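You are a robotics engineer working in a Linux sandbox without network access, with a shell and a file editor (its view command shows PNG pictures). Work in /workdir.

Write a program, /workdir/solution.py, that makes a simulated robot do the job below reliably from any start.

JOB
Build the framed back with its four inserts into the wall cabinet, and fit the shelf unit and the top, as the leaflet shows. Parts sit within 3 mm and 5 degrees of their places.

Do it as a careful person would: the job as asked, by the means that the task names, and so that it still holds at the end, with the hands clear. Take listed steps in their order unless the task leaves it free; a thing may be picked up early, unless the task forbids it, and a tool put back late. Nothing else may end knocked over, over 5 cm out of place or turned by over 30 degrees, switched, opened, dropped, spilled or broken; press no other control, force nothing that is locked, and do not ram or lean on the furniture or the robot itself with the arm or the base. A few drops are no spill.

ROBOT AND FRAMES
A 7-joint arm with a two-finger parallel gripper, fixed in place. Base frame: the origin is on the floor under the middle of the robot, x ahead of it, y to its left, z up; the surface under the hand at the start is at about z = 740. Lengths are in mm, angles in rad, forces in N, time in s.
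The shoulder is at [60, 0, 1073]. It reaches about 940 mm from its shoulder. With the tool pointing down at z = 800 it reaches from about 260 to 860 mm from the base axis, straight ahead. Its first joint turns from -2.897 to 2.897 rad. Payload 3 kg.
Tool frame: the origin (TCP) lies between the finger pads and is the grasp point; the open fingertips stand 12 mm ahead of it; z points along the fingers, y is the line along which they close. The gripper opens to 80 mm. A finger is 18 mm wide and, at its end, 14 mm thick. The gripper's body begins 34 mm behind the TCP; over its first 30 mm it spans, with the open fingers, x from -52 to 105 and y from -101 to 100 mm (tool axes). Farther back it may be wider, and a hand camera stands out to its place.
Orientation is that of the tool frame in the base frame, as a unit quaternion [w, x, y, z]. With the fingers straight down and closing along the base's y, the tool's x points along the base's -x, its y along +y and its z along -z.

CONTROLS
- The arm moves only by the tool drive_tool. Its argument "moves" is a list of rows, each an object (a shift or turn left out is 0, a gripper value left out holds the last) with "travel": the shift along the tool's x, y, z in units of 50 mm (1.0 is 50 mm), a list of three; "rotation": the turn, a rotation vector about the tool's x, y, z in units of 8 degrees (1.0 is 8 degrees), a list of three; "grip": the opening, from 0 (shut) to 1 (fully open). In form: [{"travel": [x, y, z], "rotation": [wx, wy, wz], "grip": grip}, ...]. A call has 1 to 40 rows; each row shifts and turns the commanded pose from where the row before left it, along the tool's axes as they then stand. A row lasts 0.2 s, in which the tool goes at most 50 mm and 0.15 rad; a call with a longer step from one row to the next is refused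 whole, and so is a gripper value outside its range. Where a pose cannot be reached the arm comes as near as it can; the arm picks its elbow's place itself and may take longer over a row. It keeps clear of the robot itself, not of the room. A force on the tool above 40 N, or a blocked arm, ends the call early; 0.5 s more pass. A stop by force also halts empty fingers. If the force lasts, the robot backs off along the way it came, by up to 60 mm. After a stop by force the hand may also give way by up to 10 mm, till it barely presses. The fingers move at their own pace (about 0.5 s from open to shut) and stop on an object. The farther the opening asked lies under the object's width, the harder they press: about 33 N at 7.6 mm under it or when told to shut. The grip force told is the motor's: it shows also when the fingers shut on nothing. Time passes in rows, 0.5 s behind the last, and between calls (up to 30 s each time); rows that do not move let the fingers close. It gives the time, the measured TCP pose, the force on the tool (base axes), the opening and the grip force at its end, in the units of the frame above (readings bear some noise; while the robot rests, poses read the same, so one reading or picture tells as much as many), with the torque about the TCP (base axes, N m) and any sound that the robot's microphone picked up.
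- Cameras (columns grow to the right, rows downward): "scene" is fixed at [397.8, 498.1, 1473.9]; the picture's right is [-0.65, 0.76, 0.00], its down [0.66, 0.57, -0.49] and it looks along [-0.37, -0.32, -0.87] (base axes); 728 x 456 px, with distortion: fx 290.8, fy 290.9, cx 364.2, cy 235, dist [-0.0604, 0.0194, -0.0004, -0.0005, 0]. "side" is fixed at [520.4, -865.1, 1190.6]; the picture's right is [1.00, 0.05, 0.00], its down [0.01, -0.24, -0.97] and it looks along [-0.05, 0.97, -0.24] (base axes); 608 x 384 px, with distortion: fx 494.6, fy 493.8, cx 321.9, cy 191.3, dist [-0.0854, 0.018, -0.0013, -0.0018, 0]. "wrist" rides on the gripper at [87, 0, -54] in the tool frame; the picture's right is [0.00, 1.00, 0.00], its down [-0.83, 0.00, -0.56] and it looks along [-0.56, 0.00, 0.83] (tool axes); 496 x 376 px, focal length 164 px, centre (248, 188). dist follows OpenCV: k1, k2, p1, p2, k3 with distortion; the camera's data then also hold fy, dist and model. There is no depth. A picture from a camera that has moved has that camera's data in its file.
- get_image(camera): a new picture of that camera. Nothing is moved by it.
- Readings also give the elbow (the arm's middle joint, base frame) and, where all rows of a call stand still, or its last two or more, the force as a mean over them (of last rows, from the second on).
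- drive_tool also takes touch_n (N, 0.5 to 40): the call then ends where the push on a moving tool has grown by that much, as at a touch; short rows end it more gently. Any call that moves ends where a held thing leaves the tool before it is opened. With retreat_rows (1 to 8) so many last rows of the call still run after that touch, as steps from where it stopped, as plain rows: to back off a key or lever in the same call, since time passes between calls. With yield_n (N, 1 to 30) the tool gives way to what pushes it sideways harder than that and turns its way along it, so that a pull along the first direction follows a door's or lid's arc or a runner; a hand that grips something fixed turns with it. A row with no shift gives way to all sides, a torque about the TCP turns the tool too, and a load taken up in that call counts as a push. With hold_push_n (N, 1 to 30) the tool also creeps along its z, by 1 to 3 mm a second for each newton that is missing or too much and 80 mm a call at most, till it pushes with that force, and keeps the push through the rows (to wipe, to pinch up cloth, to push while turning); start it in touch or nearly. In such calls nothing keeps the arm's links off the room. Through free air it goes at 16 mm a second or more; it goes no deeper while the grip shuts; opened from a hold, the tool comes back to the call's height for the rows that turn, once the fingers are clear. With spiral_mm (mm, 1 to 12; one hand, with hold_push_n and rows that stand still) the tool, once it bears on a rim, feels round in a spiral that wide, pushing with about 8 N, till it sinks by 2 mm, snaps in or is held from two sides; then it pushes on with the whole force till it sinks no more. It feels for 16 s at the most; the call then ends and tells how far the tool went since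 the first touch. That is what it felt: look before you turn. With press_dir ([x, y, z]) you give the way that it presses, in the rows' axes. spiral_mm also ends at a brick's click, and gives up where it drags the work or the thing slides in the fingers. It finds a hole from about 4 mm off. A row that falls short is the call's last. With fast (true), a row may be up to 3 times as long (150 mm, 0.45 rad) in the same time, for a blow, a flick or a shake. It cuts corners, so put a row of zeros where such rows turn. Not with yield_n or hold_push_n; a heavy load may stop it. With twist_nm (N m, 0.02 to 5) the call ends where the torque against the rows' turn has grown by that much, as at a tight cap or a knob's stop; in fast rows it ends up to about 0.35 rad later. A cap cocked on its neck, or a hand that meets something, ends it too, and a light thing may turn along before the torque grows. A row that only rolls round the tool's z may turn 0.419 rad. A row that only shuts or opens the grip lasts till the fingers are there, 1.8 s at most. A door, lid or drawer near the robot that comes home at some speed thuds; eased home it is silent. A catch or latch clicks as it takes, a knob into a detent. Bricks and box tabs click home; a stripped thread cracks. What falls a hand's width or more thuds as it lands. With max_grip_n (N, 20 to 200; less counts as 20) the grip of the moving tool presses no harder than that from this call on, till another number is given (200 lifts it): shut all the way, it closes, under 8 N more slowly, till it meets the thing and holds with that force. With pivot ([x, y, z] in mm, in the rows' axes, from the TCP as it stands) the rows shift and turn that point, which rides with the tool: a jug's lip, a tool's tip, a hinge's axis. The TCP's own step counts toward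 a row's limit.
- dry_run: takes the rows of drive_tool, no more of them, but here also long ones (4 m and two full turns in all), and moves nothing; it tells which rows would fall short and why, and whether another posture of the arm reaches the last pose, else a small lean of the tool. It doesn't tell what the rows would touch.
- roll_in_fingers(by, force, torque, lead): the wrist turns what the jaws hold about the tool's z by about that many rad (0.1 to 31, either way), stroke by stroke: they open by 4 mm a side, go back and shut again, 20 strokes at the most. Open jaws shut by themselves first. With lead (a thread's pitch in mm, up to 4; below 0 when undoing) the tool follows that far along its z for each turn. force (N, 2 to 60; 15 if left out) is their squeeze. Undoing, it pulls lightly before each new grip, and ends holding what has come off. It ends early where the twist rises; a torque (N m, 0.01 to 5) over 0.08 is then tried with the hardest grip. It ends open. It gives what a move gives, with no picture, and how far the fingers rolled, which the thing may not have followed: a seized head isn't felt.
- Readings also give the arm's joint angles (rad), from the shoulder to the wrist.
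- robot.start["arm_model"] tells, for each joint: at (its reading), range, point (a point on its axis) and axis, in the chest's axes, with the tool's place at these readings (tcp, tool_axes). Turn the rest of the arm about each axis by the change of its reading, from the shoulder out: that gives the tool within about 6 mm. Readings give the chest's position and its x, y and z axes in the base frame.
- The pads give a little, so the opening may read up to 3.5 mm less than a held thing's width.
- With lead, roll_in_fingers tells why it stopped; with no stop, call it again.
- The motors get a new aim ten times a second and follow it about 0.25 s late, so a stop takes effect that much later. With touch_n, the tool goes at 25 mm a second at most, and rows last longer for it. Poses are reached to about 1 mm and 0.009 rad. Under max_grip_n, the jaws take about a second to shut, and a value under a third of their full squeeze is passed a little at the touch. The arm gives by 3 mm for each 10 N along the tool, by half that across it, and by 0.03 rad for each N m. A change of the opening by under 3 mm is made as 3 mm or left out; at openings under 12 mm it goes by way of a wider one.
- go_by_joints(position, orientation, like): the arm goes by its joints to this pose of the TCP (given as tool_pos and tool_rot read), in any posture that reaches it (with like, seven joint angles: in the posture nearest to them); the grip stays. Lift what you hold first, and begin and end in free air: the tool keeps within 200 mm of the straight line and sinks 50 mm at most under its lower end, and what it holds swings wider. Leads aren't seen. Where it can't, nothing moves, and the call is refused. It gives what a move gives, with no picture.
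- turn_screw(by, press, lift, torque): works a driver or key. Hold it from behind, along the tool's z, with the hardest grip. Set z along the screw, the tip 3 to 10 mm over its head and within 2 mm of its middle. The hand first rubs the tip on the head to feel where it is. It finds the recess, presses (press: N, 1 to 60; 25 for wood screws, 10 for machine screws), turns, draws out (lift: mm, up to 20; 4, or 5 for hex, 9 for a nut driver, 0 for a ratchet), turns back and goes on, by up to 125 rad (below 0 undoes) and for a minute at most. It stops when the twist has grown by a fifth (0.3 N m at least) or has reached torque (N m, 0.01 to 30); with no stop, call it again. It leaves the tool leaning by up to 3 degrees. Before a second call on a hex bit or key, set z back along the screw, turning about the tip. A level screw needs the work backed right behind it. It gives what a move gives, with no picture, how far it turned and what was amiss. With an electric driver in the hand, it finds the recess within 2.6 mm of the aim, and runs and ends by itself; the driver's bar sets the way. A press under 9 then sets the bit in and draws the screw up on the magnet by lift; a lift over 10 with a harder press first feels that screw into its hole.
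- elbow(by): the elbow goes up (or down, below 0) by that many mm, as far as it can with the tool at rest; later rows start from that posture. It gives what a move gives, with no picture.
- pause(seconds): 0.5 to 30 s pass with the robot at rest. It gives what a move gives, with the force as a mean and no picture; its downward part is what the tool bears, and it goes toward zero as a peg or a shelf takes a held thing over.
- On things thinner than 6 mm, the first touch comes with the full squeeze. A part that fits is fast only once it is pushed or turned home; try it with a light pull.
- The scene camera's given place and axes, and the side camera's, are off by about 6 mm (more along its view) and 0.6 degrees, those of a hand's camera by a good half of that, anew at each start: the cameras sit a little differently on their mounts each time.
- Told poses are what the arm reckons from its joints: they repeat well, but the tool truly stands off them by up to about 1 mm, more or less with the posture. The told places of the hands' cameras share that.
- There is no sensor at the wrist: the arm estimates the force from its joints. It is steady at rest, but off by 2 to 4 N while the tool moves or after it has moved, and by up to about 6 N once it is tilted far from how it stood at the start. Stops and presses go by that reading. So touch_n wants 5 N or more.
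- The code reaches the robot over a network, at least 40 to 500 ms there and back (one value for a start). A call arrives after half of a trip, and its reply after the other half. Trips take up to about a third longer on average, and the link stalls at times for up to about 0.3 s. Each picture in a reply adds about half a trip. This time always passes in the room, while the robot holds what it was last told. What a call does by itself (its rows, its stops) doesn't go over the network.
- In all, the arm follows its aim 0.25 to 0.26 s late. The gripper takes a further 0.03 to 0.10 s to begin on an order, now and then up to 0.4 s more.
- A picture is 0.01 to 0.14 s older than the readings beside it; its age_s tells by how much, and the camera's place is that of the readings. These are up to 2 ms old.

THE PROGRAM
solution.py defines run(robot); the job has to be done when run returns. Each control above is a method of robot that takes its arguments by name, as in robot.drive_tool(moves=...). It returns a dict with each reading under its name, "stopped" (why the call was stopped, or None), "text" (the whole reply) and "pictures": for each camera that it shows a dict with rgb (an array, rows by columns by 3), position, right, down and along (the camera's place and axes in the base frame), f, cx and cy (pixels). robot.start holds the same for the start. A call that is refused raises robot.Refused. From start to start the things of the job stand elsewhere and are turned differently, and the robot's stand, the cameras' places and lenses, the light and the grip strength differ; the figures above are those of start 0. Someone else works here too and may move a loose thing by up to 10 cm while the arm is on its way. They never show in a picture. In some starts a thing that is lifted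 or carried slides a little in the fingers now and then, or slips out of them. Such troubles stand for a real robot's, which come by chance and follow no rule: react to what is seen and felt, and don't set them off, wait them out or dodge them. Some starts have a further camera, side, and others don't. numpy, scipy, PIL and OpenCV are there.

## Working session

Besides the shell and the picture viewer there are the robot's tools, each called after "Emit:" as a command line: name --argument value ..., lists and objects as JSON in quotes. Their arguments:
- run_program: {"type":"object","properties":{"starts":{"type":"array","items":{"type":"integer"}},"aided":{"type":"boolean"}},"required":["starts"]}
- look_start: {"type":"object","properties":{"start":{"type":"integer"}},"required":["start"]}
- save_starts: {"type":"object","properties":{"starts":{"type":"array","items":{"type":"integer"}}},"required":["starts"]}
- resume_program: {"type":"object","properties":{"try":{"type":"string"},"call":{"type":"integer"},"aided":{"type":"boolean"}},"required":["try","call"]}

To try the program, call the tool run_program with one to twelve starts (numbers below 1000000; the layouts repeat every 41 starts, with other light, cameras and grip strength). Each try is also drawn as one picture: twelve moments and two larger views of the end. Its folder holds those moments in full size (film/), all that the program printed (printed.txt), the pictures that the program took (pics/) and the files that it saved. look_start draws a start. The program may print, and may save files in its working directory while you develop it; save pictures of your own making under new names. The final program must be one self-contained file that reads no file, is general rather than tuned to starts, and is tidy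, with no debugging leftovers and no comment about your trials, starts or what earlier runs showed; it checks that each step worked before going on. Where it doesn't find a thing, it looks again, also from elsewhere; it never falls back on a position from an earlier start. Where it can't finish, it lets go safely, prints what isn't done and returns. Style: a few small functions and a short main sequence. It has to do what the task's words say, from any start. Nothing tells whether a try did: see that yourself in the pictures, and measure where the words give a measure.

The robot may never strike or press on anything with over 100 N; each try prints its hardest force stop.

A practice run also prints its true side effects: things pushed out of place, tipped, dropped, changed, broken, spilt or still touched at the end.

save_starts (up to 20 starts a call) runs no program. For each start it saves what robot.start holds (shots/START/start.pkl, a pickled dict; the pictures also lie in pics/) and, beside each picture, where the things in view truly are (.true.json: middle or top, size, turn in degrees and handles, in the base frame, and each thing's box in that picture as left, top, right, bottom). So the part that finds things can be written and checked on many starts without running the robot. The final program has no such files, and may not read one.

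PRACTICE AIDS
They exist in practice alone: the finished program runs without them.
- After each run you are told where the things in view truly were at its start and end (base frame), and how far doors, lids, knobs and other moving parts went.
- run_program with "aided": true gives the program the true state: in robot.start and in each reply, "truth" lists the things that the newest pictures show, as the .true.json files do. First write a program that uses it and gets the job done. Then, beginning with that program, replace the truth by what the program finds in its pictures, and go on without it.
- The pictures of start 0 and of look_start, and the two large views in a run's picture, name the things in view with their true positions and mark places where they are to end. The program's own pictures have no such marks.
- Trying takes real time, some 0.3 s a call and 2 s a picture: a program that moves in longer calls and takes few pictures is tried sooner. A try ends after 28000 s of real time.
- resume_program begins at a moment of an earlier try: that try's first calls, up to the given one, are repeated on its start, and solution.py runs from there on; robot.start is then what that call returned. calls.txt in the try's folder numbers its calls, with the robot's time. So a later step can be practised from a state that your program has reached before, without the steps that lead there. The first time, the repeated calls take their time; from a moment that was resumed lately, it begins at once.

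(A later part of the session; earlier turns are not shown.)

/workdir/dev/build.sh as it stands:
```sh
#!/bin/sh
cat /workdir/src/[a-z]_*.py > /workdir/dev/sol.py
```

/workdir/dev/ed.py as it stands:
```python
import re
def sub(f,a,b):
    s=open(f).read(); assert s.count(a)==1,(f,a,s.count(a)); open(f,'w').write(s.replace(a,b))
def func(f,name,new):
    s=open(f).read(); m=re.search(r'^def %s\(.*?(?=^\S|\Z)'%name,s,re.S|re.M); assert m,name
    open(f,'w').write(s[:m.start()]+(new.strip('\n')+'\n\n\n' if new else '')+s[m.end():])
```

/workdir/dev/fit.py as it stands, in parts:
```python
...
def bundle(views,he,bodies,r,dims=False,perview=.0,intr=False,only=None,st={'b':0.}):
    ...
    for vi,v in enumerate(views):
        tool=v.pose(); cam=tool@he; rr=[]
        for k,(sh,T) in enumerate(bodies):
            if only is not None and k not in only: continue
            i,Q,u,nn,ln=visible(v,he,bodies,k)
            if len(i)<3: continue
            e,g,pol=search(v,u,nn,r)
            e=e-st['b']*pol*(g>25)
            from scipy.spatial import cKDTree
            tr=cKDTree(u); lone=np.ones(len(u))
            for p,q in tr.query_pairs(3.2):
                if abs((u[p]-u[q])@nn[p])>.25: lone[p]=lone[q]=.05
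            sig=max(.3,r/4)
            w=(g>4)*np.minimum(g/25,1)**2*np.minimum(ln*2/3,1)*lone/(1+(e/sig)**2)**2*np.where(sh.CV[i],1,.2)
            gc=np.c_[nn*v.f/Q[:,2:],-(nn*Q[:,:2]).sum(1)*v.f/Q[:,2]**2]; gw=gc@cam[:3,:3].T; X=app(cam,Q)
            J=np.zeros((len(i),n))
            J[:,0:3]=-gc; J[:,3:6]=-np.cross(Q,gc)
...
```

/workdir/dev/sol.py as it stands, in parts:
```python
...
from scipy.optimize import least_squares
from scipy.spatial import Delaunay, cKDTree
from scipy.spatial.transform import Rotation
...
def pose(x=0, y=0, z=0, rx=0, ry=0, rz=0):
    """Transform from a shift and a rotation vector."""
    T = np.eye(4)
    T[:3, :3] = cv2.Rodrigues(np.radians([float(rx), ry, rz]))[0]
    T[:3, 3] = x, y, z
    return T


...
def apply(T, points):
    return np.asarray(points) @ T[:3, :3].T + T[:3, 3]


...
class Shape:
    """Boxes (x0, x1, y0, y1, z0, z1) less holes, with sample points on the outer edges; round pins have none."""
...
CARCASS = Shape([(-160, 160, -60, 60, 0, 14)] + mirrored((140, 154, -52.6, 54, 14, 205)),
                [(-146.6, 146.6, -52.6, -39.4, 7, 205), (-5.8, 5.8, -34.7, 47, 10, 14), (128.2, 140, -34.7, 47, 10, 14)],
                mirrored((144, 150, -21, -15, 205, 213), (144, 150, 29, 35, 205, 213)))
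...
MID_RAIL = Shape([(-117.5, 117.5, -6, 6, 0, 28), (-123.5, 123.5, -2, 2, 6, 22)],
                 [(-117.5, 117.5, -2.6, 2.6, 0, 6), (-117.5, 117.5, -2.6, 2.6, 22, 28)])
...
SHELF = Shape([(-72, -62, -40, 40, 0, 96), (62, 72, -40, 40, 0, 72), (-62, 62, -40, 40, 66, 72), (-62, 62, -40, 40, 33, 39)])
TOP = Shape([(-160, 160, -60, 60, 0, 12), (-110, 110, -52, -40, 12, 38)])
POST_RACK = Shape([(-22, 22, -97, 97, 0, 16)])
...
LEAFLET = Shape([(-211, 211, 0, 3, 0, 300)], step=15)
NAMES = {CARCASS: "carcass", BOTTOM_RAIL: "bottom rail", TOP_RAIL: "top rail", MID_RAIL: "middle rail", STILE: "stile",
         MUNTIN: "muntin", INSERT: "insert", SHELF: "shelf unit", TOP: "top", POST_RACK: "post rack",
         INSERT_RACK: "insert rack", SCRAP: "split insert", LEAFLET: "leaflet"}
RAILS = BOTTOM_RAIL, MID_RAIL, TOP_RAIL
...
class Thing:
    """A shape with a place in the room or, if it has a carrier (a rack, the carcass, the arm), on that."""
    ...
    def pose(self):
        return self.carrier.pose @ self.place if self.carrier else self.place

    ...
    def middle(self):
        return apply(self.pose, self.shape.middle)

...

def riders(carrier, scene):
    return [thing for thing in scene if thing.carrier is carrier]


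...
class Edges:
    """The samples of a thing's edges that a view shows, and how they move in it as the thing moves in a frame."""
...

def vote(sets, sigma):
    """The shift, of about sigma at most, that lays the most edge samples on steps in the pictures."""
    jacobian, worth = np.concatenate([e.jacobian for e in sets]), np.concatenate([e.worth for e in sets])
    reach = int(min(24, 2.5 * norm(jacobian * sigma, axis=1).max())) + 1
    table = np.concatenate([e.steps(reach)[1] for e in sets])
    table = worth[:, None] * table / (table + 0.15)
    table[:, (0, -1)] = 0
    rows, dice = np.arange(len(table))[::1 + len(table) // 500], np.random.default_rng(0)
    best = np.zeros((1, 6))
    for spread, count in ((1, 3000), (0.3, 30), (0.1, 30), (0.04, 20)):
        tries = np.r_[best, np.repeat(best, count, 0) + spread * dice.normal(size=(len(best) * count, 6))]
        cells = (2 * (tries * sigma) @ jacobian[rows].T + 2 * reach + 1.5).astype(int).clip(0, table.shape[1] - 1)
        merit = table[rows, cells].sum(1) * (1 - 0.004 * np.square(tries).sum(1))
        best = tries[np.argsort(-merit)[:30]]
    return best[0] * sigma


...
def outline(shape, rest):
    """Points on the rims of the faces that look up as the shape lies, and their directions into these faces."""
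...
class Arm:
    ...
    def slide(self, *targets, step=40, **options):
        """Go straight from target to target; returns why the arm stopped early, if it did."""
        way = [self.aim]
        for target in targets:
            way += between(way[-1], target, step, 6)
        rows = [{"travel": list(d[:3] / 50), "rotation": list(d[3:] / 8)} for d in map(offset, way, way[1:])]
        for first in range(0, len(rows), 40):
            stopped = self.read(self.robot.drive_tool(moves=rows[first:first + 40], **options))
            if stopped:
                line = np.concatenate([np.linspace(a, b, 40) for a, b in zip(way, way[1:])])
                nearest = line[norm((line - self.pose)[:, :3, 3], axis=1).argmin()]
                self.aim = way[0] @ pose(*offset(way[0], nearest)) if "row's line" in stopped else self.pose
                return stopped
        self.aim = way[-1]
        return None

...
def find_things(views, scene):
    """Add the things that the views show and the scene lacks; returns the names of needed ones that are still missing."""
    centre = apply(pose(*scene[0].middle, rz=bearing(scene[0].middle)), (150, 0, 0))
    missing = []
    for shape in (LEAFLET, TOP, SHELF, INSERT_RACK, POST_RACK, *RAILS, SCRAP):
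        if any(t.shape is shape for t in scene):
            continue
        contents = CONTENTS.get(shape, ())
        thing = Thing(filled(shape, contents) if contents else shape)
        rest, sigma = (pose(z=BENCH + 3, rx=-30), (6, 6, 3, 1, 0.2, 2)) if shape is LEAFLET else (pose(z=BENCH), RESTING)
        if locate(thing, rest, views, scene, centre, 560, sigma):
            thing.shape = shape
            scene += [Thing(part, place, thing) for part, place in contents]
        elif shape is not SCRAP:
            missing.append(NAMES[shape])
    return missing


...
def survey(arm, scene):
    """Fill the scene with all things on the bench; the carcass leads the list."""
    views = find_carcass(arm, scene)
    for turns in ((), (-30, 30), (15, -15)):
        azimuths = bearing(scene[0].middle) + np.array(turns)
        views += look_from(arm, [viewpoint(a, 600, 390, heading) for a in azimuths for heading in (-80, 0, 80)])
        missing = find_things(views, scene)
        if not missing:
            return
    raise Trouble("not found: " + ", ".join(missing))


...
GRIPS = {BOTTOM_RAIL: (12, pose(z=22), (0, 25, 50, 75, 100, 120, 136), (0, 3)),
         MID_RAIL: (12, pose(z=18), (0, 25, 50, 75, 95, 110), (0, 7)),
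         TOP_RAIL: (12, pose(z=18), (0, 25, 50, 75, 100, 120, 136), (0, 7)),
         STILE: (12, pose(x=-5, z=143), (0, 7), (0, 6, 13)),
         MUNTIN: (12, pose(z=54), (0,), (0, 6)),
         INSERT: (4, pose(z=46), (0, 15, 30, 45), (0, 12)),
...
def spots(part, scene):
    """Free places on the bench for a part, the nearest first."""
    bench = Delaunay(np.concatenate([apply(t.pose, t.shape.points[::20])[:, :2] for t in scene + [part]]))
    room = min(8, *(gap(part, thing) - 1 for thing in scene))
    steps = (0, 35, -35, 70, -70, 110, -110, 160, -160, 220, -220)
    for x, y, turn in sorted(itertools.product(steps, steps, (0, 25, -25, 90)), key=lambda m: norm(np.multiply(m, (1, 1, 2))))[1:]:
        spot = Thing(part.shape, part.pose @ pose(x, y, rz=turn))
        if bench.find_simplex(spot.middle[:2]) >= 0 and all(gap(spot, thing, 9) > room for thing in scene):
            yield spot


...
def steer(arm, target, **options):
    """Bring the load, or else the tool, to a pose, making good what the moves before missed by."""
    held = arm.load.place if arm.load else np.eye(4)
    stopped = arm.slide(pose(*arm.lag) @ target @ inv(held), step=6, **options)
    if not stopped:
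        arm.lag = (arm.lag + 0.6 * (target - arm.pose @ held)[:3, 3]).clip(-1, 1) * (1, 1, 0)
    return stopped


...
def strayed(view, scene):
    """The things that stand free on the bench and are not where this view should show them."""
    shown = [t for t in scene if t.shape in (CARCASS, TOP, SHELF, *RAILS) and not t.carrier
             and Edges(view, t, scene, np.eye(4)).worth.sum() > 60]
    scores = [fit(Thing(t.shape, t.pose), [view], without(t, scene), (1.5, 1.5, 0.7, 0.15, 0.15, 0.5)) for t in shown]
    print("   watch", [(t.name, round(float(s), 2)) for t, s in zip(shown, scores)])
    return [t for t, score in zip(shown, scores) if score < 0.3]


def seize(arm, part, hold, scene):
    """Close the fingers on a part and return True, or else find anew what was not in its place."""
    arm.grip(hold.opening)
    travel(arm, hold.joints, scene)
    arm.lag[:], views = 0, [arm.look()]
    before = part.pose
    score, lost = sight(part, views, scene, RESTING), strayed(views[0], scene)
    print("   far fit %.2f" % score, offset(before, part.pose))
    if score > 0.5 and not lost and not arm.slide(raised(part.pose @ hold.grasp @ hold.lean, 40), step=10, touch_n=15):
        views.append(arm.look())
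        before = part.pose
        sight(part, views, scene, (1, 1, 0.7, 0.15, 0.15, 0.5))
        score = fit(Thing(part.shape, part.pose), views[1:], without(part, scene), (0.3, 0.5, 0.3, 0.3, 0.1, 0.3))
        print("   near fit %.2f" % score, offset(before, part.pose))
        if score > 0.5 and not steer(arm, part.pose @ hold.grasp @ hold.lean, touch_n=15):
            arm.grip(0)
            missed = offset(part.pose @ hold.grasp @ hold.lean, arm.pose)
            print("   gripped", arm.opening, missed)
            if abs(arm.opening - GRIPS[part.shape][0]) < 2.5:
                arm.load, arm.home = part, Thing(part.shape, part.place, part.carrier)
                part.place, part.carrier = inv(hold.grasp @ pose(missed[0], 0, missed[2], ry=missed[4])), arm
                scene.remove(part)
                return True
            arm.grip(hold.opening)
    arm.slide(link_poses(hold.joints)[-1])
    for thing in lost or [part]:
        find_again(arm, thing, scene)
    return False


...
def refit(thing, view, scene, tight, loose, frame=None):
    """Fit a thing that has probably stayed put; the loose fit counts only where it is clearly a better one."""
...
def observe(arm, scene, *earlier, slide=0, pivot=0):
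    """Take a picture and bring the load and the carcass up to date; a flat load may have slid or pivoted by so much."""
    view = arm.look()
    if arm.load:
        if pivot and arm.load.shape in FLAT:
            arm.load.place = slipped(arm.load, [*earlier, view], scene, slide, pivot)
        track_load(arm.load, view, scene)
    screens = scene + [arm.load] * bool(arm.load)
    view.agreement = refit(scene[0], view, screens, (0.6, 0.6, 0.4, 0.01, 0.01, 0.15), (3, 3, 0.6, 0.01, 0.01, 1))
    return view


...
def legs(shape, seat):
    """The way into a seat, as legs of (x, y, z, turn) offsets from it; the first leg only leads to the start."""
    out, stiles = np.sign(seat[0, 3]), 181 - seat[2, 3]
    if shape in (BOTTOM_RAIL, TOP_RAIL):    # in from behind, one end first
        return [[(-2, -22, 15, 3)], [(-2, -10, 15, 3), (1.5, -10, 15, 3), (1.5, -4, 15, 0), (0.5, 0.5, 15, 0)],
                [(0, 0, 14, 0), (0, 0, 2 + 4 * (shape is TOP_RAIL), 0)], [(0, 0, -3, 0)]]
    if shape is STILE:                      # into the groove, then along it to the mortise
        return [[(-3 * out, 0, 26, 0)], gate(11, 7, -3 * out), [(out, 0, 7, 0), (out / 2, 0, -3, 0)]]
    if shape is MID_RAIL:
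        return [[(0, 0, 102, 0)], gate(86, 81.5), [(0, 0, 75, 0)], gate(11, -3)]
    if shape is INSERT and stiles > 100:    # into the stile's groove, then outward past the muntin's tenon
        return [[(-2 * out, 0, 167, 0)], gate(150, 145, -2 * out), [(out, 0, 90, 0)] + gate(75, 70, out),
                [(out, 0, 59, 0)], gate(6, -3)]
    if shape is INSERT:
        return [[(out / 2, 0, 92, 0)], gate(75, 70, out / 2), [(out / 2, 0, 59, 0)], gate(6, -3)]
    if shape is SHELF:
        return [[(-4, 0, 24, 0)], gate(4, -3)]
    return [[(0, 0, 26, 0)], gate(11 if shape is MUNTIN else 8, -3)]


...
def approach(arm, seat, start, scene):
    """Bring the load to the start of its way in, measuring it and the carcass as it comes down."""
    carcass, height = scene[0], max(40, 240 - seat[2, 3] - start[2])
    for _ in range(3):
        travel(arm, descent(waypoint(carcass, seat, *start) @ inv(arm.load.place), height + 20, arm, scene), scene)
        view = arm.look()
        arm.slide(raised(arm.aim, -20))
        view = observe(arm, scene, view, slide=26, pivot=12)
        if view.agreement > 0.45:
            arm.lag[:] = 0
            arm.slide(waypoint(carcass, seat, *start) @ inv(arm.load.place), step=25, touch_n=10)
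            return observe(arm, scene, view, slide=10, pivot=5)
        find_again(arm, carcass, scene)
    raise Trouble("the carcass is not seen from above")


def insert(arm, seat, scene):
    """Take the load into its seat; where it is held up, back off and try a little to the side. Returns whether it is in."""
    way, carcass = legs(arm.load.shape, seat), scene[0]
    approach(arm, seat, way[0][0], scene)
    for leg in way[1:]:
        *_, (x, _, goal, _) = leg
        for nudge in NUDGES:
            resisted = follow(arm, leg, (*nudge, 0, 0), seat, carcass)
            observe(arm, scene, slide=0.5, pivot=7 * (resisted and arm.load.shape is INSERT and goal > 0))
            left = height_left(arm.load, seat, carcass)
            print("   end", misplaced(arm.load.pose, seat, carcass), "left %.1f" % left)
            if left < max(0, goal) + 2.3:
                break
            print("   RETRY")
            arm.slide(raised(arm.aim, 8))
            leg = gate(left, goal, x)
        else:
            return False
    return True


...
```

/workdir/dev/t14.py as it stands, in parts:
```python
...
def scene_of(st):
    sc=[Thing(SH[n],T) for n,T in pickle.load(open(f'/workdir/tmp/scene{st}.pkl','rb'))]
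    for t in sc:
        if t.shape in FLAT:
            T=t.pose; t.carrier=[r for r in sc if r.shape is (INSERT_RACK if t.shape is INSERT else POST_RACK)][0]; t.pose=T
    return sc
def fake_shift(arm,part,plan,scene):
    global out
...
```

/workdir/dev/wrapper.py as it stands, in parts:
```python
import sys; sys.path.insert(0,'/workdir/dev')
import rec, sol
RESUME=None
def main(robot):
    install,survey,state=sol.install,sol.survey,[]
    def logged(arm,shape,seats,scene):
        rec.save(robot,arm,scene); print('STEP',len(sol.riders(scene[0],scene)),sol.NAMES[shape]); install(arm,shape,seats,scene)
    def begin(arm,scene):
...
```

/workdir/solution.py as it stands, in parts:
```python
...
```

View /workdir/tmp/b.png

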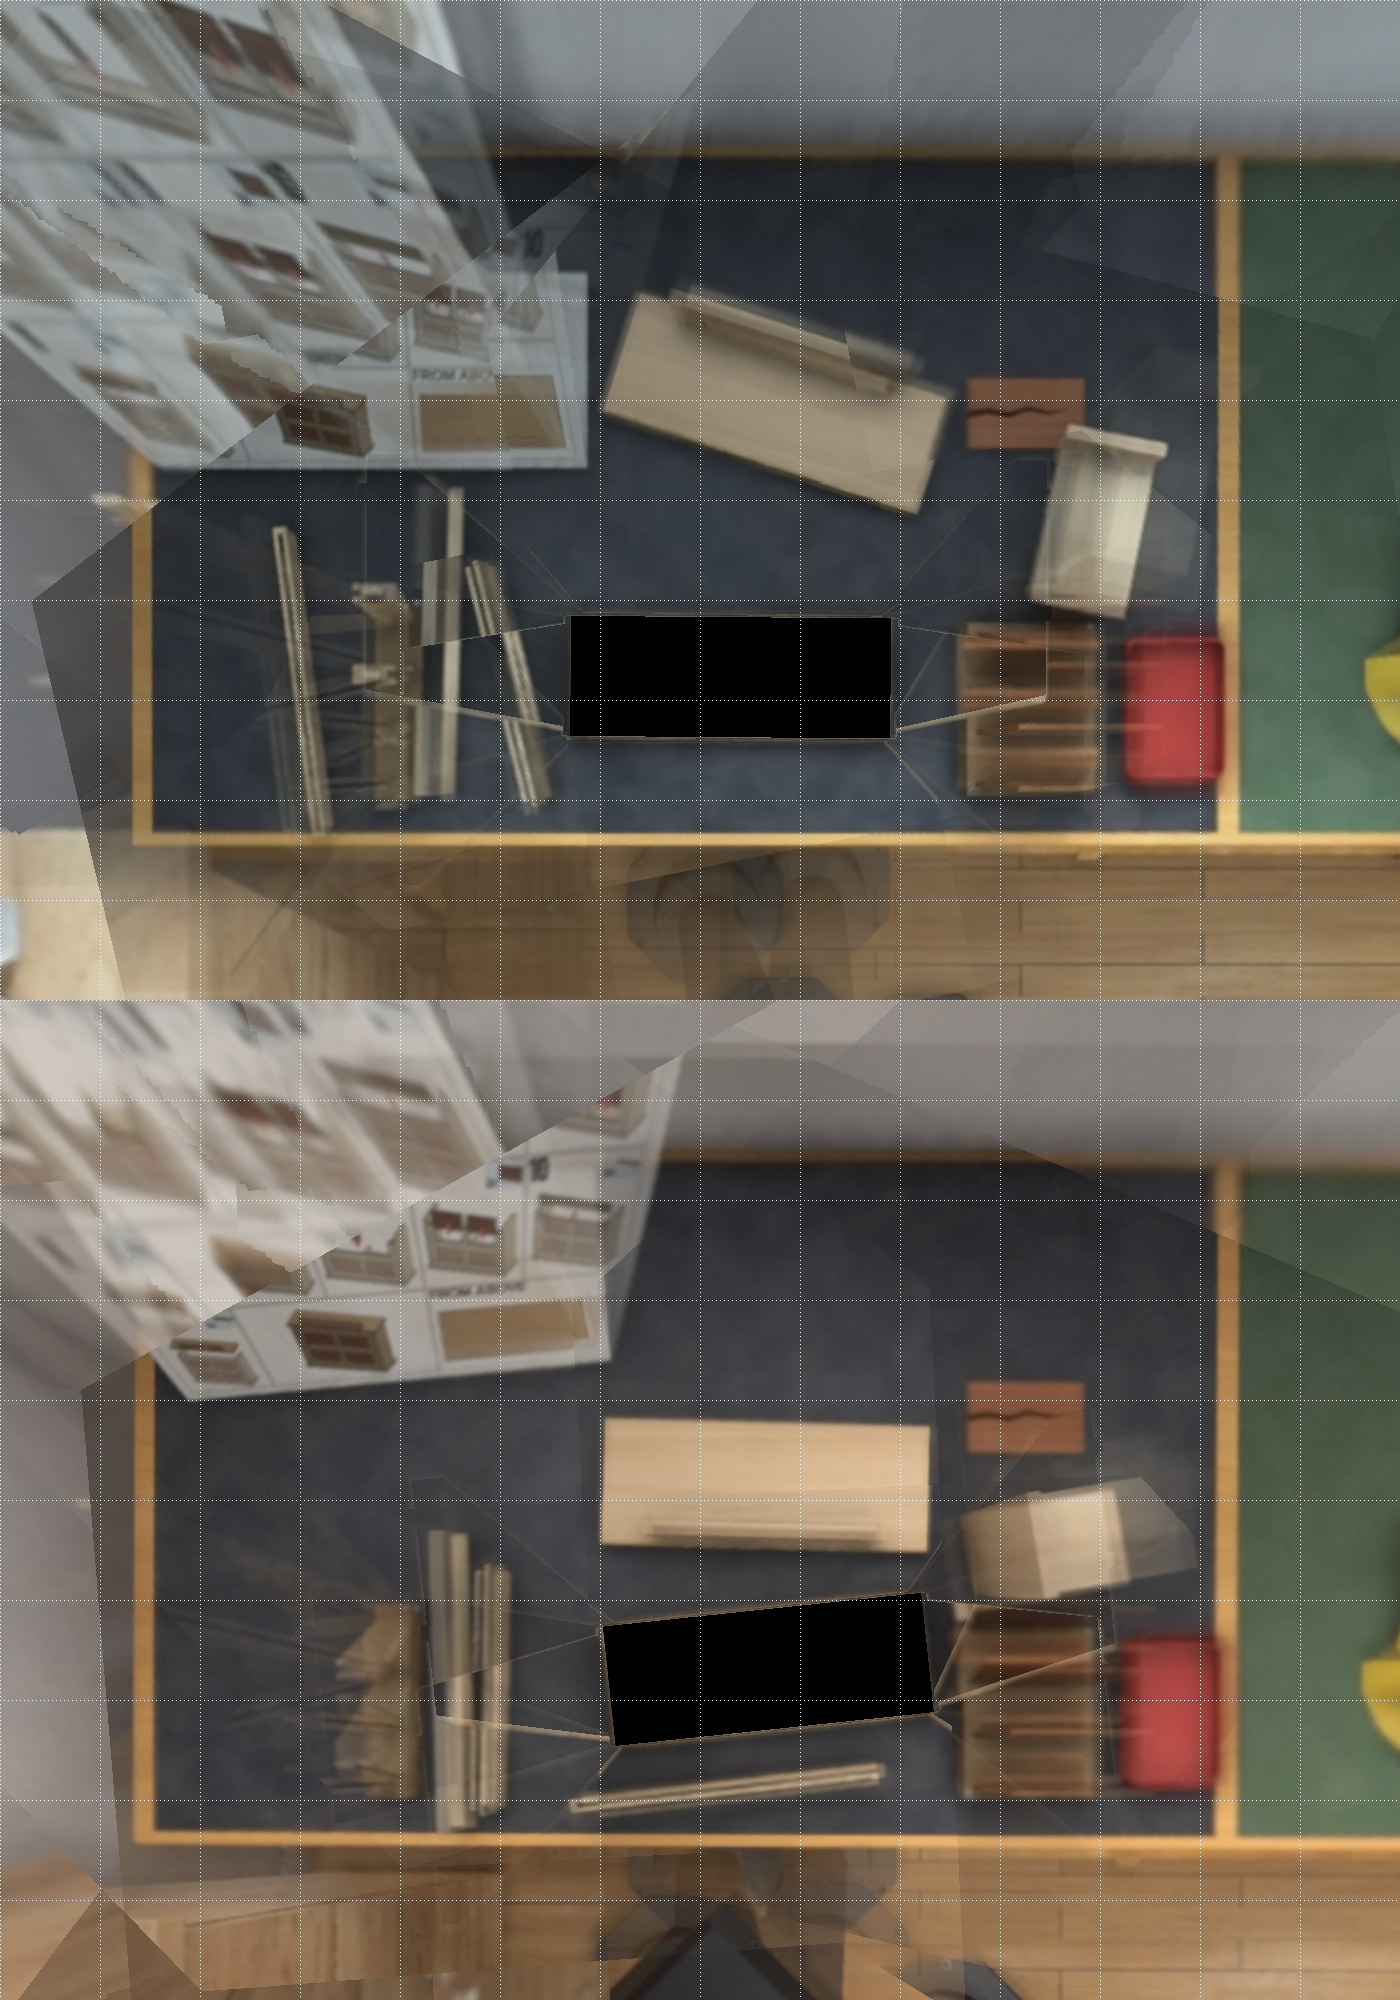

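View /workdir/tmp/a.png

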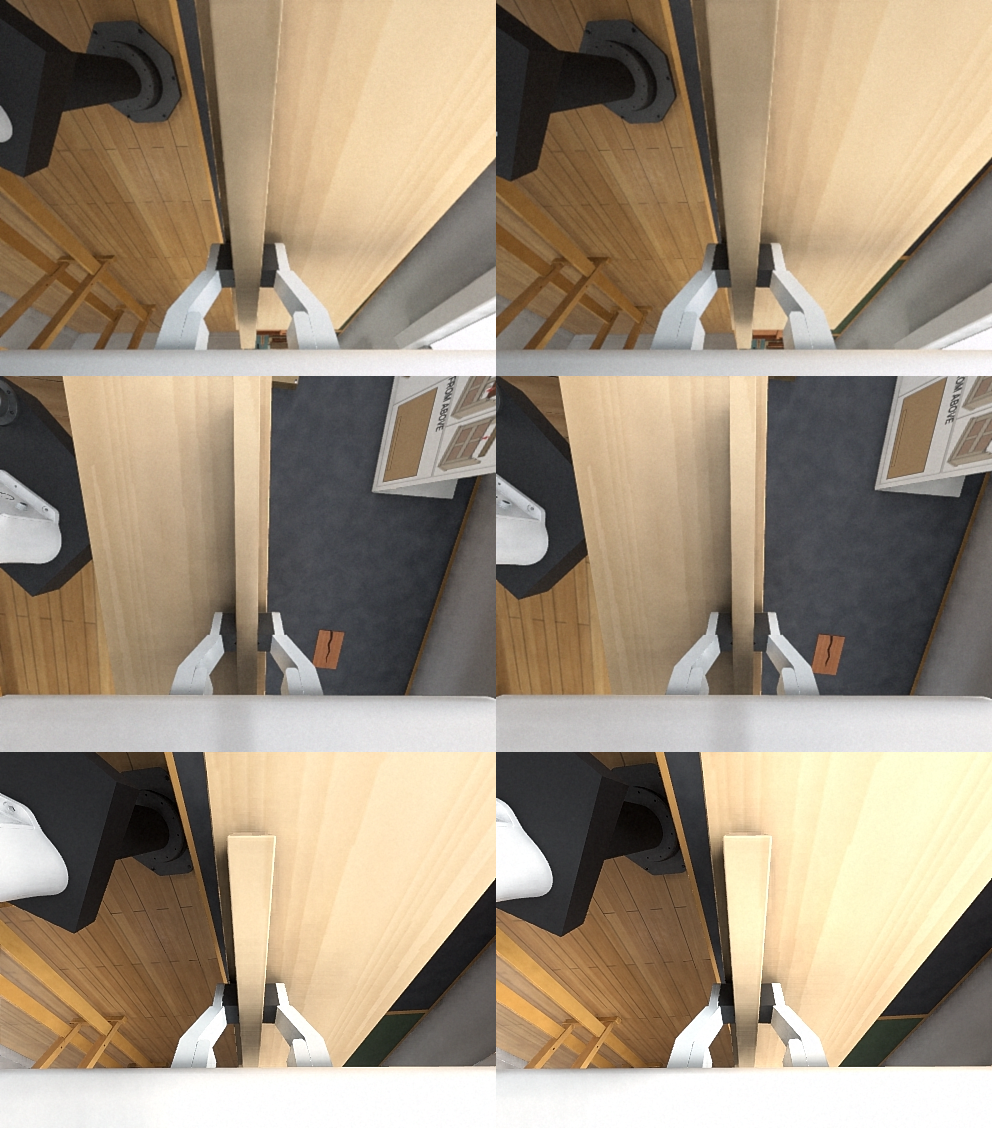

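```bash
cd /workdir; for s in 59 112; do awk '/^STEP 6/,/^STEP 7/' runs/024_start$s/log.txt | grep -E '^   (hold|at|end|RETRY|fit middle)|touch|force on|put' | sed 's/p=\[[^]]*\]//; s/  */ /g; s/stopped in.*/touch/' | head -64; done; grep -n 'watch\|STEP\|shift' runs/024_start112/log.txt | head
```

```text
 hold middle rail 2.8 [-25. 0. -25. 0. 0. 0.] [0. 0. 0. 0. 0. 0.]
 fit middle rail 0.88 [ 0. 0.23 -0.08 0.01 -0.02 -0.2 ] 0.89 [ 0. 0.21 -0.79 0.01 0.34 -0.2 ]
 fit middle rail 0.89 [ 0. -0.03 -0.05 0.01 -0.01 -0. ] 0.90 [-0. -0.04 -0.65 0.01 0.32 -0.01]
 at [ 0 0 93 0] [ 0.06 0.04 93.26 0.1 -0.08 -0.07] 
 at [ 0 0 90 0] [ 0.33 -0.14 89.96 0.1 -0.08 -0.07] 
 at [ 0. 0. 81.5 0. ] [ 0.07 0.66 81.56 0.1 -0.08 -0.07] 
 fit middle rail 0.88 [ 0. -0. -0.03 0.01 -0.01 0.01] 0.89 [-0. -0.01 -0.63 0.01 0.36 0.01]
 end [-0.25 0.81 81.18 0.09 0.06 -0.02] left 81.3
 at [ 0 0 75 0] [ 0.06 0.34 75.59 0.09 -0.43 -0.08] 
 fit middle rail 0.80 [ 0. -0.02 0.14 -0.01 0.05 0.09] 0.90 [-0. -0.01 -0.22 0.01 1.68 0.04]
 end [ 0.9 0.37 76.01 0.09 -1.96 0.02] left 80.3
 RETRY
 at [ 0. -0.9 87.25 0. ] [-0.41 -1.4 87.2 -0.13 -0.12 -0.07] 
 at [ 0. -0.9 84.25 0. ] [-0.37 -0.48 83.49 -0.13 -0.12 -0.07] 
 #302 drive t=485.9 F=[-1.0, 0.0, 1.1] T=[0.15, 0.01, 0.2] w=11.7 touch
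 at [ 0. -0.9 75. 0. ] [-0.08 -1.66 79.8 -0.13 -0.12 -0.07] STOP
 fit middle rail 0.90 [0. 0. 0.04 0.01 0.01 0.01] 0.90 [-0. -0. -0.09 0.01 0.17 0. ]
 end [-0.04 -0.58 79.84 -0.11 0.04 0.05] left 79.9
 RETRY
 at [ 0. 0.7 86.92 0. ] [ 0.63 0.88 87.41 -0.14 -0.13 -0.03] 
 at [ 0. 0.7 83.92 0. ] [-0.31 0.13 83.71 -0.14 -0.13 -0.03] 
 #308 drive t=491.9 F=[-1.1, 0.3, -0.1] T=[0.06, -0.13, 0.03] w=11.7 touch
 at [ 0. 0.7 75. 0. ] [ 0.15 0.78 79.44 0.01 -0.2 -0.03] STOP
 fit middle rail 0.90 [0. 0. 0.04 0.01 0.02 0. ] 0.90 [-0. -0. -0.17 0.01 0.26 -0.01]
 end [-0.19 0.79 79.67 -0.12 -0.04 0.03] left 79.8
 RETRY
 at [ 1. -0.4 86.77 0. ] [ 1.4 0.57 86.62 -0.15 -0.15 -0.04] 
 at [ 1. -0.4 83.77 0. ] [ 0.95 -0.71 84.17 -0.11 -0.26 -0.04] 
 #314 drive t=497.9 F=[-1.6, 0.6, 1.0] T=[-0.07, -0.32, 0.1] w=11.7 touch
 at [ 1. -0.4 75. 0. ] [ 0.85 -0.79 79.71 -0.11 0.1 -0.04] STOP
 fit middle rail 0.90 [ 0. -0.01 0.11 0.01 0.04 0.04] 0.91 [-0. -0.01 -0.05 0.01 0.41 0.02]
 end [ 1.08 -0.91 79.83 -0.14 0.05 0.12] left 79.9
 RETRY
 at [-1. -0.4 86.94 0. ] [-1.06 -0.05 87.23 -0.15 -0.19 0.03] 
 at [-1. -0.4 83.94 0. ] [-0.93 -0.35 84.12 -0.12 0.06 0.02] 
 at [-1. -0.4 75. 0. ] [-0.03 -0.04 75.76 -0.05 0.21 0.13] 
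 fit middle rail 0.56 [ 0. -0.03 -0.07 -0. -0.01 0.2 ] 0.89 [ 0. -0.02 -1.08 0.01 -3.71 -0.02]
 end [-1.98 0.18 73.01 -0.09 3.96 0.24] left 81.5
 RETRY
 at [ 0. -1.7 88.54 0. ] [-0.5 -1.73 87.92 0.18 0.11 -0. ] 
 at [ 0. -1.7 85.54 0. ] [-0.61 -2.03 84.82 0.17 0.11 0.11] 
 #326 drive t=509.9 F=[-1.5, 0.6, 0.8] T=[0.05, -0.29, 0.02] w=11.7 touch
 at [ 0. -1.7 75. 0. ] [ 0.42 -2.17 78.48 -0.18 -0.25 0.1 ] STOP
 fit middle rail 0.89 [ 0. 0.02 0.15 -0. 0.05 0.02] 0.90 [ 0. 0.03 0.86 0.01 0.37 -0. ]
 end [ 0.15 -1.25 79.13 -0.15 -0.17 0.2 ] left 79.5
 RETRY
 at [ 2.5 0. 86.51 0. ] [ 2.34 0.53 86.58 -0.18 -0.31 0.14] 
 at [ 2.5 0. 83.51 0. ] [ 1.9 0.18 84.45 0.04 -0.23 0.15] 
 at [ 2.5 0. 75. 0. ] [ 1.54 0.29 75.43 0.15 -0.19 0.04] 
 fit middle rail 0.55 [-0. -0.06 0.01 0. 0. -0.06] 0.89 [ 0. -0. 1.34 0.01 3.69 0.01]
 end [ 3.03 0.48 78.09 0.11 -3.79 0.11] left 86.3
 RETRY
 at [-2.5 0. 93.27 0. ] [-1.31 0.1 93.16 0.23 0.04 0.12] 
 at [-2.5 0. 90.27 0. ] [-2.05 -0.06 90.01 0.27 -0.07 0.01] 
 #338 drive t=522.1 F=[-0.7, 0.6, 1.2] T=[-0.05, -0.31, 0.06] w=11.7 touch
 at [-2.5 0. 75. 0. ] [-2.13 0.07 83.44 0.01 0.32 0.12] STOP
 fit middle rail 0.85 [ 0. 0. -0.21 0.01 -0.07 -0.03] 0.90 [ 0. -0. -0.27 0.01 -0.7 -0.02]
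 end [-2.58 0.32 82.77 -0.04 1.11 0.27] left 85.2
 RETRY
! put back
 hold middle rail 2.8 [-25. 0. -25. 0. 0. 0.] [0. 0. 0. 0. 0. 0.]
 fit middle rail 0.85 [ 0. 0.12 -0.08 0. -0.02 -0.15] 0.87 [ 0. 0.12 -0.75 -0. 0.27 -0.15]
 fit middle rail 0.86 [ 0. 0.02 -0.07 0. -0.02 0.01] 0.88 [-0. 0.01 -0.61 -0. 0.22 0.01]
 at [ 0 0 93 0] [ 0.22 0.14 92.83 -0.04 0.02 -0.28] 
 hold middle rail 8.3 [-25. 0. -25. 0. 24. 0.] [0. 0. 0. 0. 0. 0.]
 fit middle rail 0.72 [ 0. 0.1 0.04 -0. 0.02 0.01] 0.73 [-0. 0.08 -0.13 0. 1.12 -0.03]
 fit middle rail 0.75 [0. 0.03 0.04 0. 0.02 0.02] 0.76 [-0. 0.06 -0.21 0. 1. 0.04]
 at [ 0 0 93 0] [ 0.18 0.24 93.28 0.09 -0.23 -0.15] 
 at [ 0 0 90 0] [ 0.38 0.16 90.38 0.09 -0.23 -0.15] 
 at [ 0. 0. 81.5 0. ] [-0.57 -0.28 82.08 0.09 -0.23 -0.15] 
 fit middle rail 0.74 [ 0. 0.02 0.05 -0. 0.02 0.02] 0.75 [-0. 0.06 0. 0. 1.04 0.04]
 end [-0.47 -0.15 81.79 0.09 -0.16 -0.09] left 82.1
 #341 drive t=636.1 F=[1.4, 0.8, -0.9] T=[-0.34, 0.2, 0.2] w=11.5 touch
 at [ 0 0 75 0] [-0.5 0.03 80.93 0.15 -0.07 -0.13] STOP
 fit middle rail 0.76 [0. 0.02 0.04 0. 0.02 0.01] 0.77 [-0. 0.06 -0.32 0. 1.02 0.03]
 end [-0.16 -0.26 81. 0.09 -0.04 -0.07] left 81.1
 RETRY
 at [ 0. -0.9 88.1 0. ] [-0.25 -0.53 88.04 0.09 -0.2 -0.07] 
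 at [ 0. -0.9 85.1 0. ] [-0.26 -0.67 84.54 0.09 -0.2 -0.07] 
 at [ 0. -0.9 75. 0. ] [ 0.15 -1.18 76.61 0.02 -0.73 -0.12] 
 fit middle rail 0.72 [-0. 0.05 -0.02 0. -0.01 0.08] 0.75 [-0. 0.03 -0.48 0. -0.46 0.07]
 end [-0.05 -1.19 76.33 -0.02 -0.79 -0.12] left 78.0
 RETRY
 at [ 0. 0.7 85.03 0. ] [ 0.6 0.96 85.28 0.09 -0.21 -0.01] 
 at [ 0. 0.7 82.03 0. ] [ 0.05 1.13 82.75 0.09 0.42 -0.05] 
 #353 drive t=650.0 F=[-0.3, 2.0, -0.3] T=[-0.61, 0.02, 0.18] w=11.5 touch
 at [ 0. 0.7 75. 0. ] [ 0.17 0.64 80.52 -0.07 0.6 0.09] STOP
 fit middle rail 0.72 [ 0. -0. 0.05 0. 0.02 -0.05] 0.73 [ 0. 0.02 -0.03 0. 0.82 -0.05]
 end [-0.77 0.91 80.82 0.01 0.3 -0.2 ] left 81.5
 RETRY
 at [ 1. -0.4 88.47 0. ] [ 0.42 -0.12 88.54 -0.05 -0.13 -0.16] 
 at [ 1. -0.4 85.47 0. ] [ 1.41 -0.04 85.24 -0.05 -0.13 -0.16] 
 #359 drive t=657.2 F=[0.1, 0.5, 0.1] T=[-0.32, 0.12, 0.18] w=11.5 touch
 at [ 1. -0.4 75. 0. ] [ 0.61 -0.75 80.26 -0.04 0.15 -0.2 ] STOP
 fit middle rail 0.78 [-0. -0.16 0.03 0.01 0.01 -0.07] 0.79 [-0. -0.16 -0.49 0.01 0.94 -0.08]
 end [ 0.73 -0.99 80.54 -0.13 0.23 -0.22] left 81.0
 RETRY
 at [-1. -0.4 88.04 0. ] [-1.53 -0.18 88.29 -0.21 0.33 -0.23] 
 at [-1. -0.4 85.04 0. ] [-0.4 -0.28 85.49 -0.19 0.34 -0.13] 
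 at [-1. -0.4 75. 0. ] [-1. -0.57 77.16 -0.3 -0.45 -0.28] 
 fit middle rail 0.76 [ 0. 0.05 -0.03 0.01 -0.01 0.03] 0.79 [-0. -0.01 -1.26 0.01 0.09 -0.01]
 end [-0.85 -0.55 77.01 -0.24 -0.45 -0.18] left 78.0
 RETRY
 at [ 0. -1.7 85. 0. ] [ 0.15 -1.33 85.01 -0.06 0.25 -0.19] 
 at [ 0. -1.7 82. 0. ] [-0.33 -1.46 83.05 -0.1 0.36 -0.18] 
 #371 drive t=671.5 F=[1.1, -0.4, 0.2] T=[-0.5, 0.04, 0.22] w=11.5 touch
 at [ 0. -1.7 75. 0. ] [-0.07 -1.89 80.86 -0.35 0.38 -0.13] STOP
 fit middle rail 0.78 [ 0. -0.02 0.03 0. 0.01 -0.02] 0.80 [-0. 0. -0.91 0. 1.1 -0.01]
 end [ 0.64 -1.84 81.27 0.19 0.22 -0. ] left 81.8
 RETRY
 at [ 2.5 0. 88.76 0. ] [ 2.86 -0.22 87.92 0.24 -0.13 -0.03] 
 at [ 2.5 0. 85.76 0. ] [ 2.79 -0.15 85.42 0.24 -0.13 -0.03] 
 at [ 2.5 0. 75. 0. ] [ 0.85 -0.02 76.28 0.07 -0.7 -0.06] 
 fit middle rail 0.58 [-0. 0.28 -0.04 -0. -0.01 0.23] 0.78 [ 0. 0.2 -1.6 -0. -2.75 0.11]
 end [ 2.08 0.39 73.6 0.03 -3.44 -0.08] left 81.0
 RETRY
 at [-2.5 0. 88.02 0. ] [-0.9 0.01 87.52 -0.12 -0. -0. ] 
 at [-2.5 0. 85.02 0. ] [-1.31 -0.24 85.43 -0.09 0.24 -0.01] 
 at [-2.5 0. 75. 0. ] [-2.41 -0.18 75.26 0. 0.31 -0.07] 
 fit middle rail 0.76 [0. 0.02 0.02 0. 0. 0.02] 0.74 [-0. 0.04 2.48 0. -1.21 0.03]
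 end [-1.58 0.27 75.18 -0.08 0.32 0.15] left 75.9
 at [ 0 0 18 0] [-1.29 0.24 18.05 -0.09 0.25 0.16] 
 at [ 0 0 15 0] [-0.1 0.35 14.5 -0.05 0.14 0.16] 
 at [ 0 0 -3 0] [-0.29 -0.09 -0.21 -0.04 0.8 0.18] 
 fit middle rail 0.85 [-0. -0.05 0.03 -0. 0.01 -0.02] 0.83 [-0. 0.03 1.96 0. -0.86 0.03]
 end [ 0.65 -0.08 -0.26 -0.07 0.81 0.33] left 1.5
37:STEP 0 bottom rail
38:   shift bottom rail 3.4 [120.   0. -25.   0. -12.   0.] [0. 0. 0. 0. 0. 0.] [-70.   0.   0.   0.  -0.   0.] 0.5
44:   watch [('carcass', 0.82), ('top', 0.81), ('bottom rail', 0.93), ('top rail', 0.97)]
64:   watch [('carcass', 0.94), ('middle rail', 0.96), ('top rail', 0.97), ('bottom rail', 0.97)]
123:STEP 1 stile
130:   watch [('carcass', 0.8), ('top rail', 0.92)]
181:STEP 2 stile
187:   watch [('top rail', 0.98)]
237:   shift top 0.0 [ -0. -46. -28.   0.   0.   0.] [0. 0. 0. 0. 0. 0.] [-0. 35.  0. -0. -0.  0.] 0.5
242:   watch [('carcass', 0.84), ('top', 0.95)]
```

```bash
cd /workdir
cat > /tmp/p1.py <<'E'
import sys; sys.path.insert(0,'/workdir/dev')
from ed import *
A,B,C,D,P,H,G=[f'/workdir/src/{n}.py' for n in 'a_geometry b_vision c_arm d_survey e_planning f_handling g_placing'.split()]
sub(A,'''NAMES = {''','''# As seen from the post rack, which is screwed to the bench: the scrap tray, the chest of drawers and the bench's outline.
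FURNITURE = Shape([(720, 826, -88, 70, 0, 24), (-570, -88, -900, -194, 0, 144)], step=15)
BENCH_AREA = (-260, -145), (820, 540)
NAMES = {''')
sub(A,'LEAFLET: "leaflet"}','LEAFLET: "leaflet", FURNITURE: "furniture"}')
sub(A,'''def riders(''','''def first(shape, scene):
    return next((thing for thing in scene if thing.shape is shape), None)


def riders(''')
sub(C,"for first in range(0, len(rows), 40):","for k in range(0, len(rows), 40):")
sub(C,"rows[first:first + 40]","rows[k:k + 40]")
sub(D,"if any(t.shape is shape for t in scene):","if first(shape, scene):")
sub(D,'''        if not missing:
            return
''','''        if not missing:
            scene.append(Thing(FURNITURE, first(POST_RACK, scene).pose))
            return
''')
sub(P,'''    bench = Delaunay(np.concatenate([apply(t.pose, t.shape.points[::20])[:, :2] for t in scene + [part]]))
''','''    to_bench, (low, high) = inv(first(FURNITURE, scene).pose), BENCH_AREA
''')
sub(P,'''        if bench.find_simplex(spot.middle[:2]) >= 0 and all(''','''        points = apply(to_bench @ spot.pose, part.shape.points)[:, :2]
        if ((low < points) & (points < high)).all() and all(''')
sub(A,"from scipy.spatial import Delaunay, cKDTree","from scipy.spatial import cKDTree")
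sub(H,'''    shown = [t for t in scene if t.shape in (CARCASS, TOP, SHELF, *RAILS) and not t.carrier
             and Edges(view, t, scene, np.eye(4)).worth.sum() > 60]
''','''    shown = [t for t in scene if t.shape in (CARCASS, TOP, SHELF, *RAILS) and not t.carrier and in_sight(t, view, scene)]
''')
sub(B,'''def vote(''','''def in_sight(thing, view, scene):
    """Whether a view should show a good part of a thing's edges."""
    return Edges(view, thing, scene, np.eye(4)).worth.sum() > 60


def vote(''')
sub(H,"if score > 0.5 and not steer(","if score > 0.3 and not steer(")
sub(H,"abs(arm.opening - GRIPS[part.shape][0]) < 2.5:","-2.5 < arm.opening - GRIPS[part.shape][0] < 2.5 + 12 * abs(hold.lean[1, 2]):")
sub(H,'''    stopped = arm.slide(pose(*arm.lag) @ target @ inv(held), step=6, **options)
''','''    tool = pose(*arm.lag) @ target @ inv(held)
    stopped = arm.slide(tool, step=np.clip(norm((tool - arm.aim)[:3, 3]) / 4, 1.5, 6), **options)
''')
sub(G,'''    view.agreement = refit(scene[0], view, screens, (0.6, 0.6, 0.4, 0.01, 0.01, 0.15), (3, 3, 0.6, 0.01, 0.01, 1))
''','''    view.as_expected = (not in_sight(scene[0], view, screens)
                        or refit(scene[0], view, screens, (0.6, 0.6, 0.4, 0.01, 0.01, 0.15), (3, 3, 0.6, 0.01, 0.01, 1)) > 0.45)
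''')
sub(G,"if view.agreement > 0.45:","if view.as_expected:")
sub(G,'''    if shape is MID_RAIL:
        return [[(0, 0, 102, 0)], gate(86, 81.5), [(0, 0, 75, 0)], gate(11, -3)]
''','''    if shape is MID_RAIL:                   # down behind the stiles' grooves, then forward till the tenons drop in
        return [[(0, 0, 102, 0)], gate(86, 82, y=-0.6), [(0, -0.8, 79, 0), (0, 1.7, 76, 0), (0, 0.3, 74, 0)], gate(11, -3)]
''')
func(G,'gate','''
def gate(height, to, x=0, y=0):
    """A leg past a narrow place at a height, with two halts before it for the arm to settle."""
    return [(x, y, z, 0) for z in (height + 7, height + 4, to)]
''')
sub(G,'''            if not stopped:
                break
''','''            if not stopped or off[2] < point[2] + 2:
                break
''')
sub(G,'''        *_, (x, _, goal, _) = leg
''','''        goal = leg[-1][2]
''')
sub(G,'''            leg = gate(left, goal, x)
''','''            ahead = [point for point in leg if point[2] < left]
            leg = gate(left, 0, *ahead[0][:2])[:2] + ahead
''')
sub('/workdir/dev/t14.py','    return sc\n','    return sc+[Thing(FURNITURE,first(POST_RACK,sc).pose)]\n')
E
python /tmp/p1.py; dev/build.sh; (python dev/t14.py `seq 0 19` > tmp/a.txt 2>&1 &) ; python dev/t14.py `seq 20 39`; sleep 20; cat tmp/a.txt
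```

```text
20:  3  4  3 [mlD35,0,0] |  2 11  2  4  0  0  3  0  3  6 11s
21: [blD35,0,0]  9  5  3 |  2  5  4  6  1  0  2  0  3  3 12s
22:  5  5  3 [mlD-35,0,0] |  2  3  4  7  0  0  1  0  3  5y 12s
23: 10r  4  3 [mlD35,0,0] [tpD0,35,0] |  2  3  2  6  0  0  1  0  3  3 16s
24: [blD-70,35,-25]  9 12  3 |  2  5  3  5  0  0  2  0  3  1 21s
25:  5  4  3 |  2  3  7  3  0  0  3  2  3  2 7s
26: 11  4  3 [mlD35,0,0] |  2  8 13r  6  0  0  3  1  3  2 11s
29: 13  4  3 |  2  5  1  3 14r  0  0  0  4  7r 8s
30: 18r  4  3 [tpD0,35,0] |  2  3  1  8 14r  0  1  0  3 11r 47s
31: 12  5  3 |  2  1  1  6  0  0  2  2  6y 12 15s
32:  4  6  4 [tpD0,35,0] |  2  2  2  3  0  0  0  2  5  2 9s
34:  7  4  3 |  2  4  4  3  0  0  1  0  3  2 5s
35:  6  5  3 [stC-110,-35,0r] |  2  4  5  3 11  0  3  1  4 --- 36s
36: [blD-35,0,0]  8  5  3 |  2  3  2  3  0  0  0  0 12 14 22s
37: ---  3 --- [mlC-160,0,90] |  3  1  4  3  0  0  4 15 10r  1 55s
38:  6  4  3 [tpD0,35,0] |  2  7  8  3  0  0  1  0  3  8y 12s
39: 20r  4  3 [mlD35,-35,0] |  2  3  3  7  1  0  1  0  4  2 50s
 0: 10  4  3 |  2  9  6  5  0  0  3  2  3  1 9s
 1:  4  6  3 |  2  7  6  3  0  0  3  1  7y  1 10s
 2:  3  4  3 [mlD0,0,25] |  2 10  4  6  5  0  1  0  4  2 20s
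 3: 10  4  3 |  2  7 10  5  0  0  3  1  3  2 10s
 4: [blC-35,-35,0r]  5  9  3 [mlD-35,0,-25] [tpD-35,35,0r] |  2  4  1  7  6r  0  0  0  4 10r 28s
 5: 21r  9  3 [mlD-35,0,0] |  2  1  1  7  2  0  2  1  3  1 51s
 6: [blD-35,0,0]  9  5  4 |  2  3  4  6  0  0  2  0  3  7 13s
 7: ---  5  3 [mlD-35,0,0] |  2  1  1  7  0  0  3  2  3  4 45s
 8: [blD-35,0,0]  9  5  3 |  2  4  6  4  0  0  3  1  3  2 15s
 9:  3  6  3 |  2  3  2 15y  0  0  0  0  3  9 9s
10: [blD70,0,0]  7  6  3 |  2  3  3  8  2  0  1  0  3  1 14s
11:  7  5  3 |  2  3  5 14  0  0  3  3  3  1 11s
12: 10  6  3 |  2  3  4 12  0  0  1  0  3  1 9s
13:  9  5  3 [mlD0,-35,0] [tpD-35,35,0] |  2  5  5  7y  1  0  1  0  4 11 27s
14: 11  9  7 |  2  5  6  9y  0  0  1  1  4  6 12s
15: [blD35,0,0] 10  4  3 [mlD35,0,0] [tpD0,35,0] |  2  3  4  8y  0  0  1  0  3  3 24s
16:  3  9  3 |  2  4  4  6  0  0  0  0  3  1 7s
17:  8  4  3 |  2  3  4  7  0  0  1  0  3  2 11s
18:  5  5  3 |  2  4  6  3  0  0  1  0  4  5 12s
```

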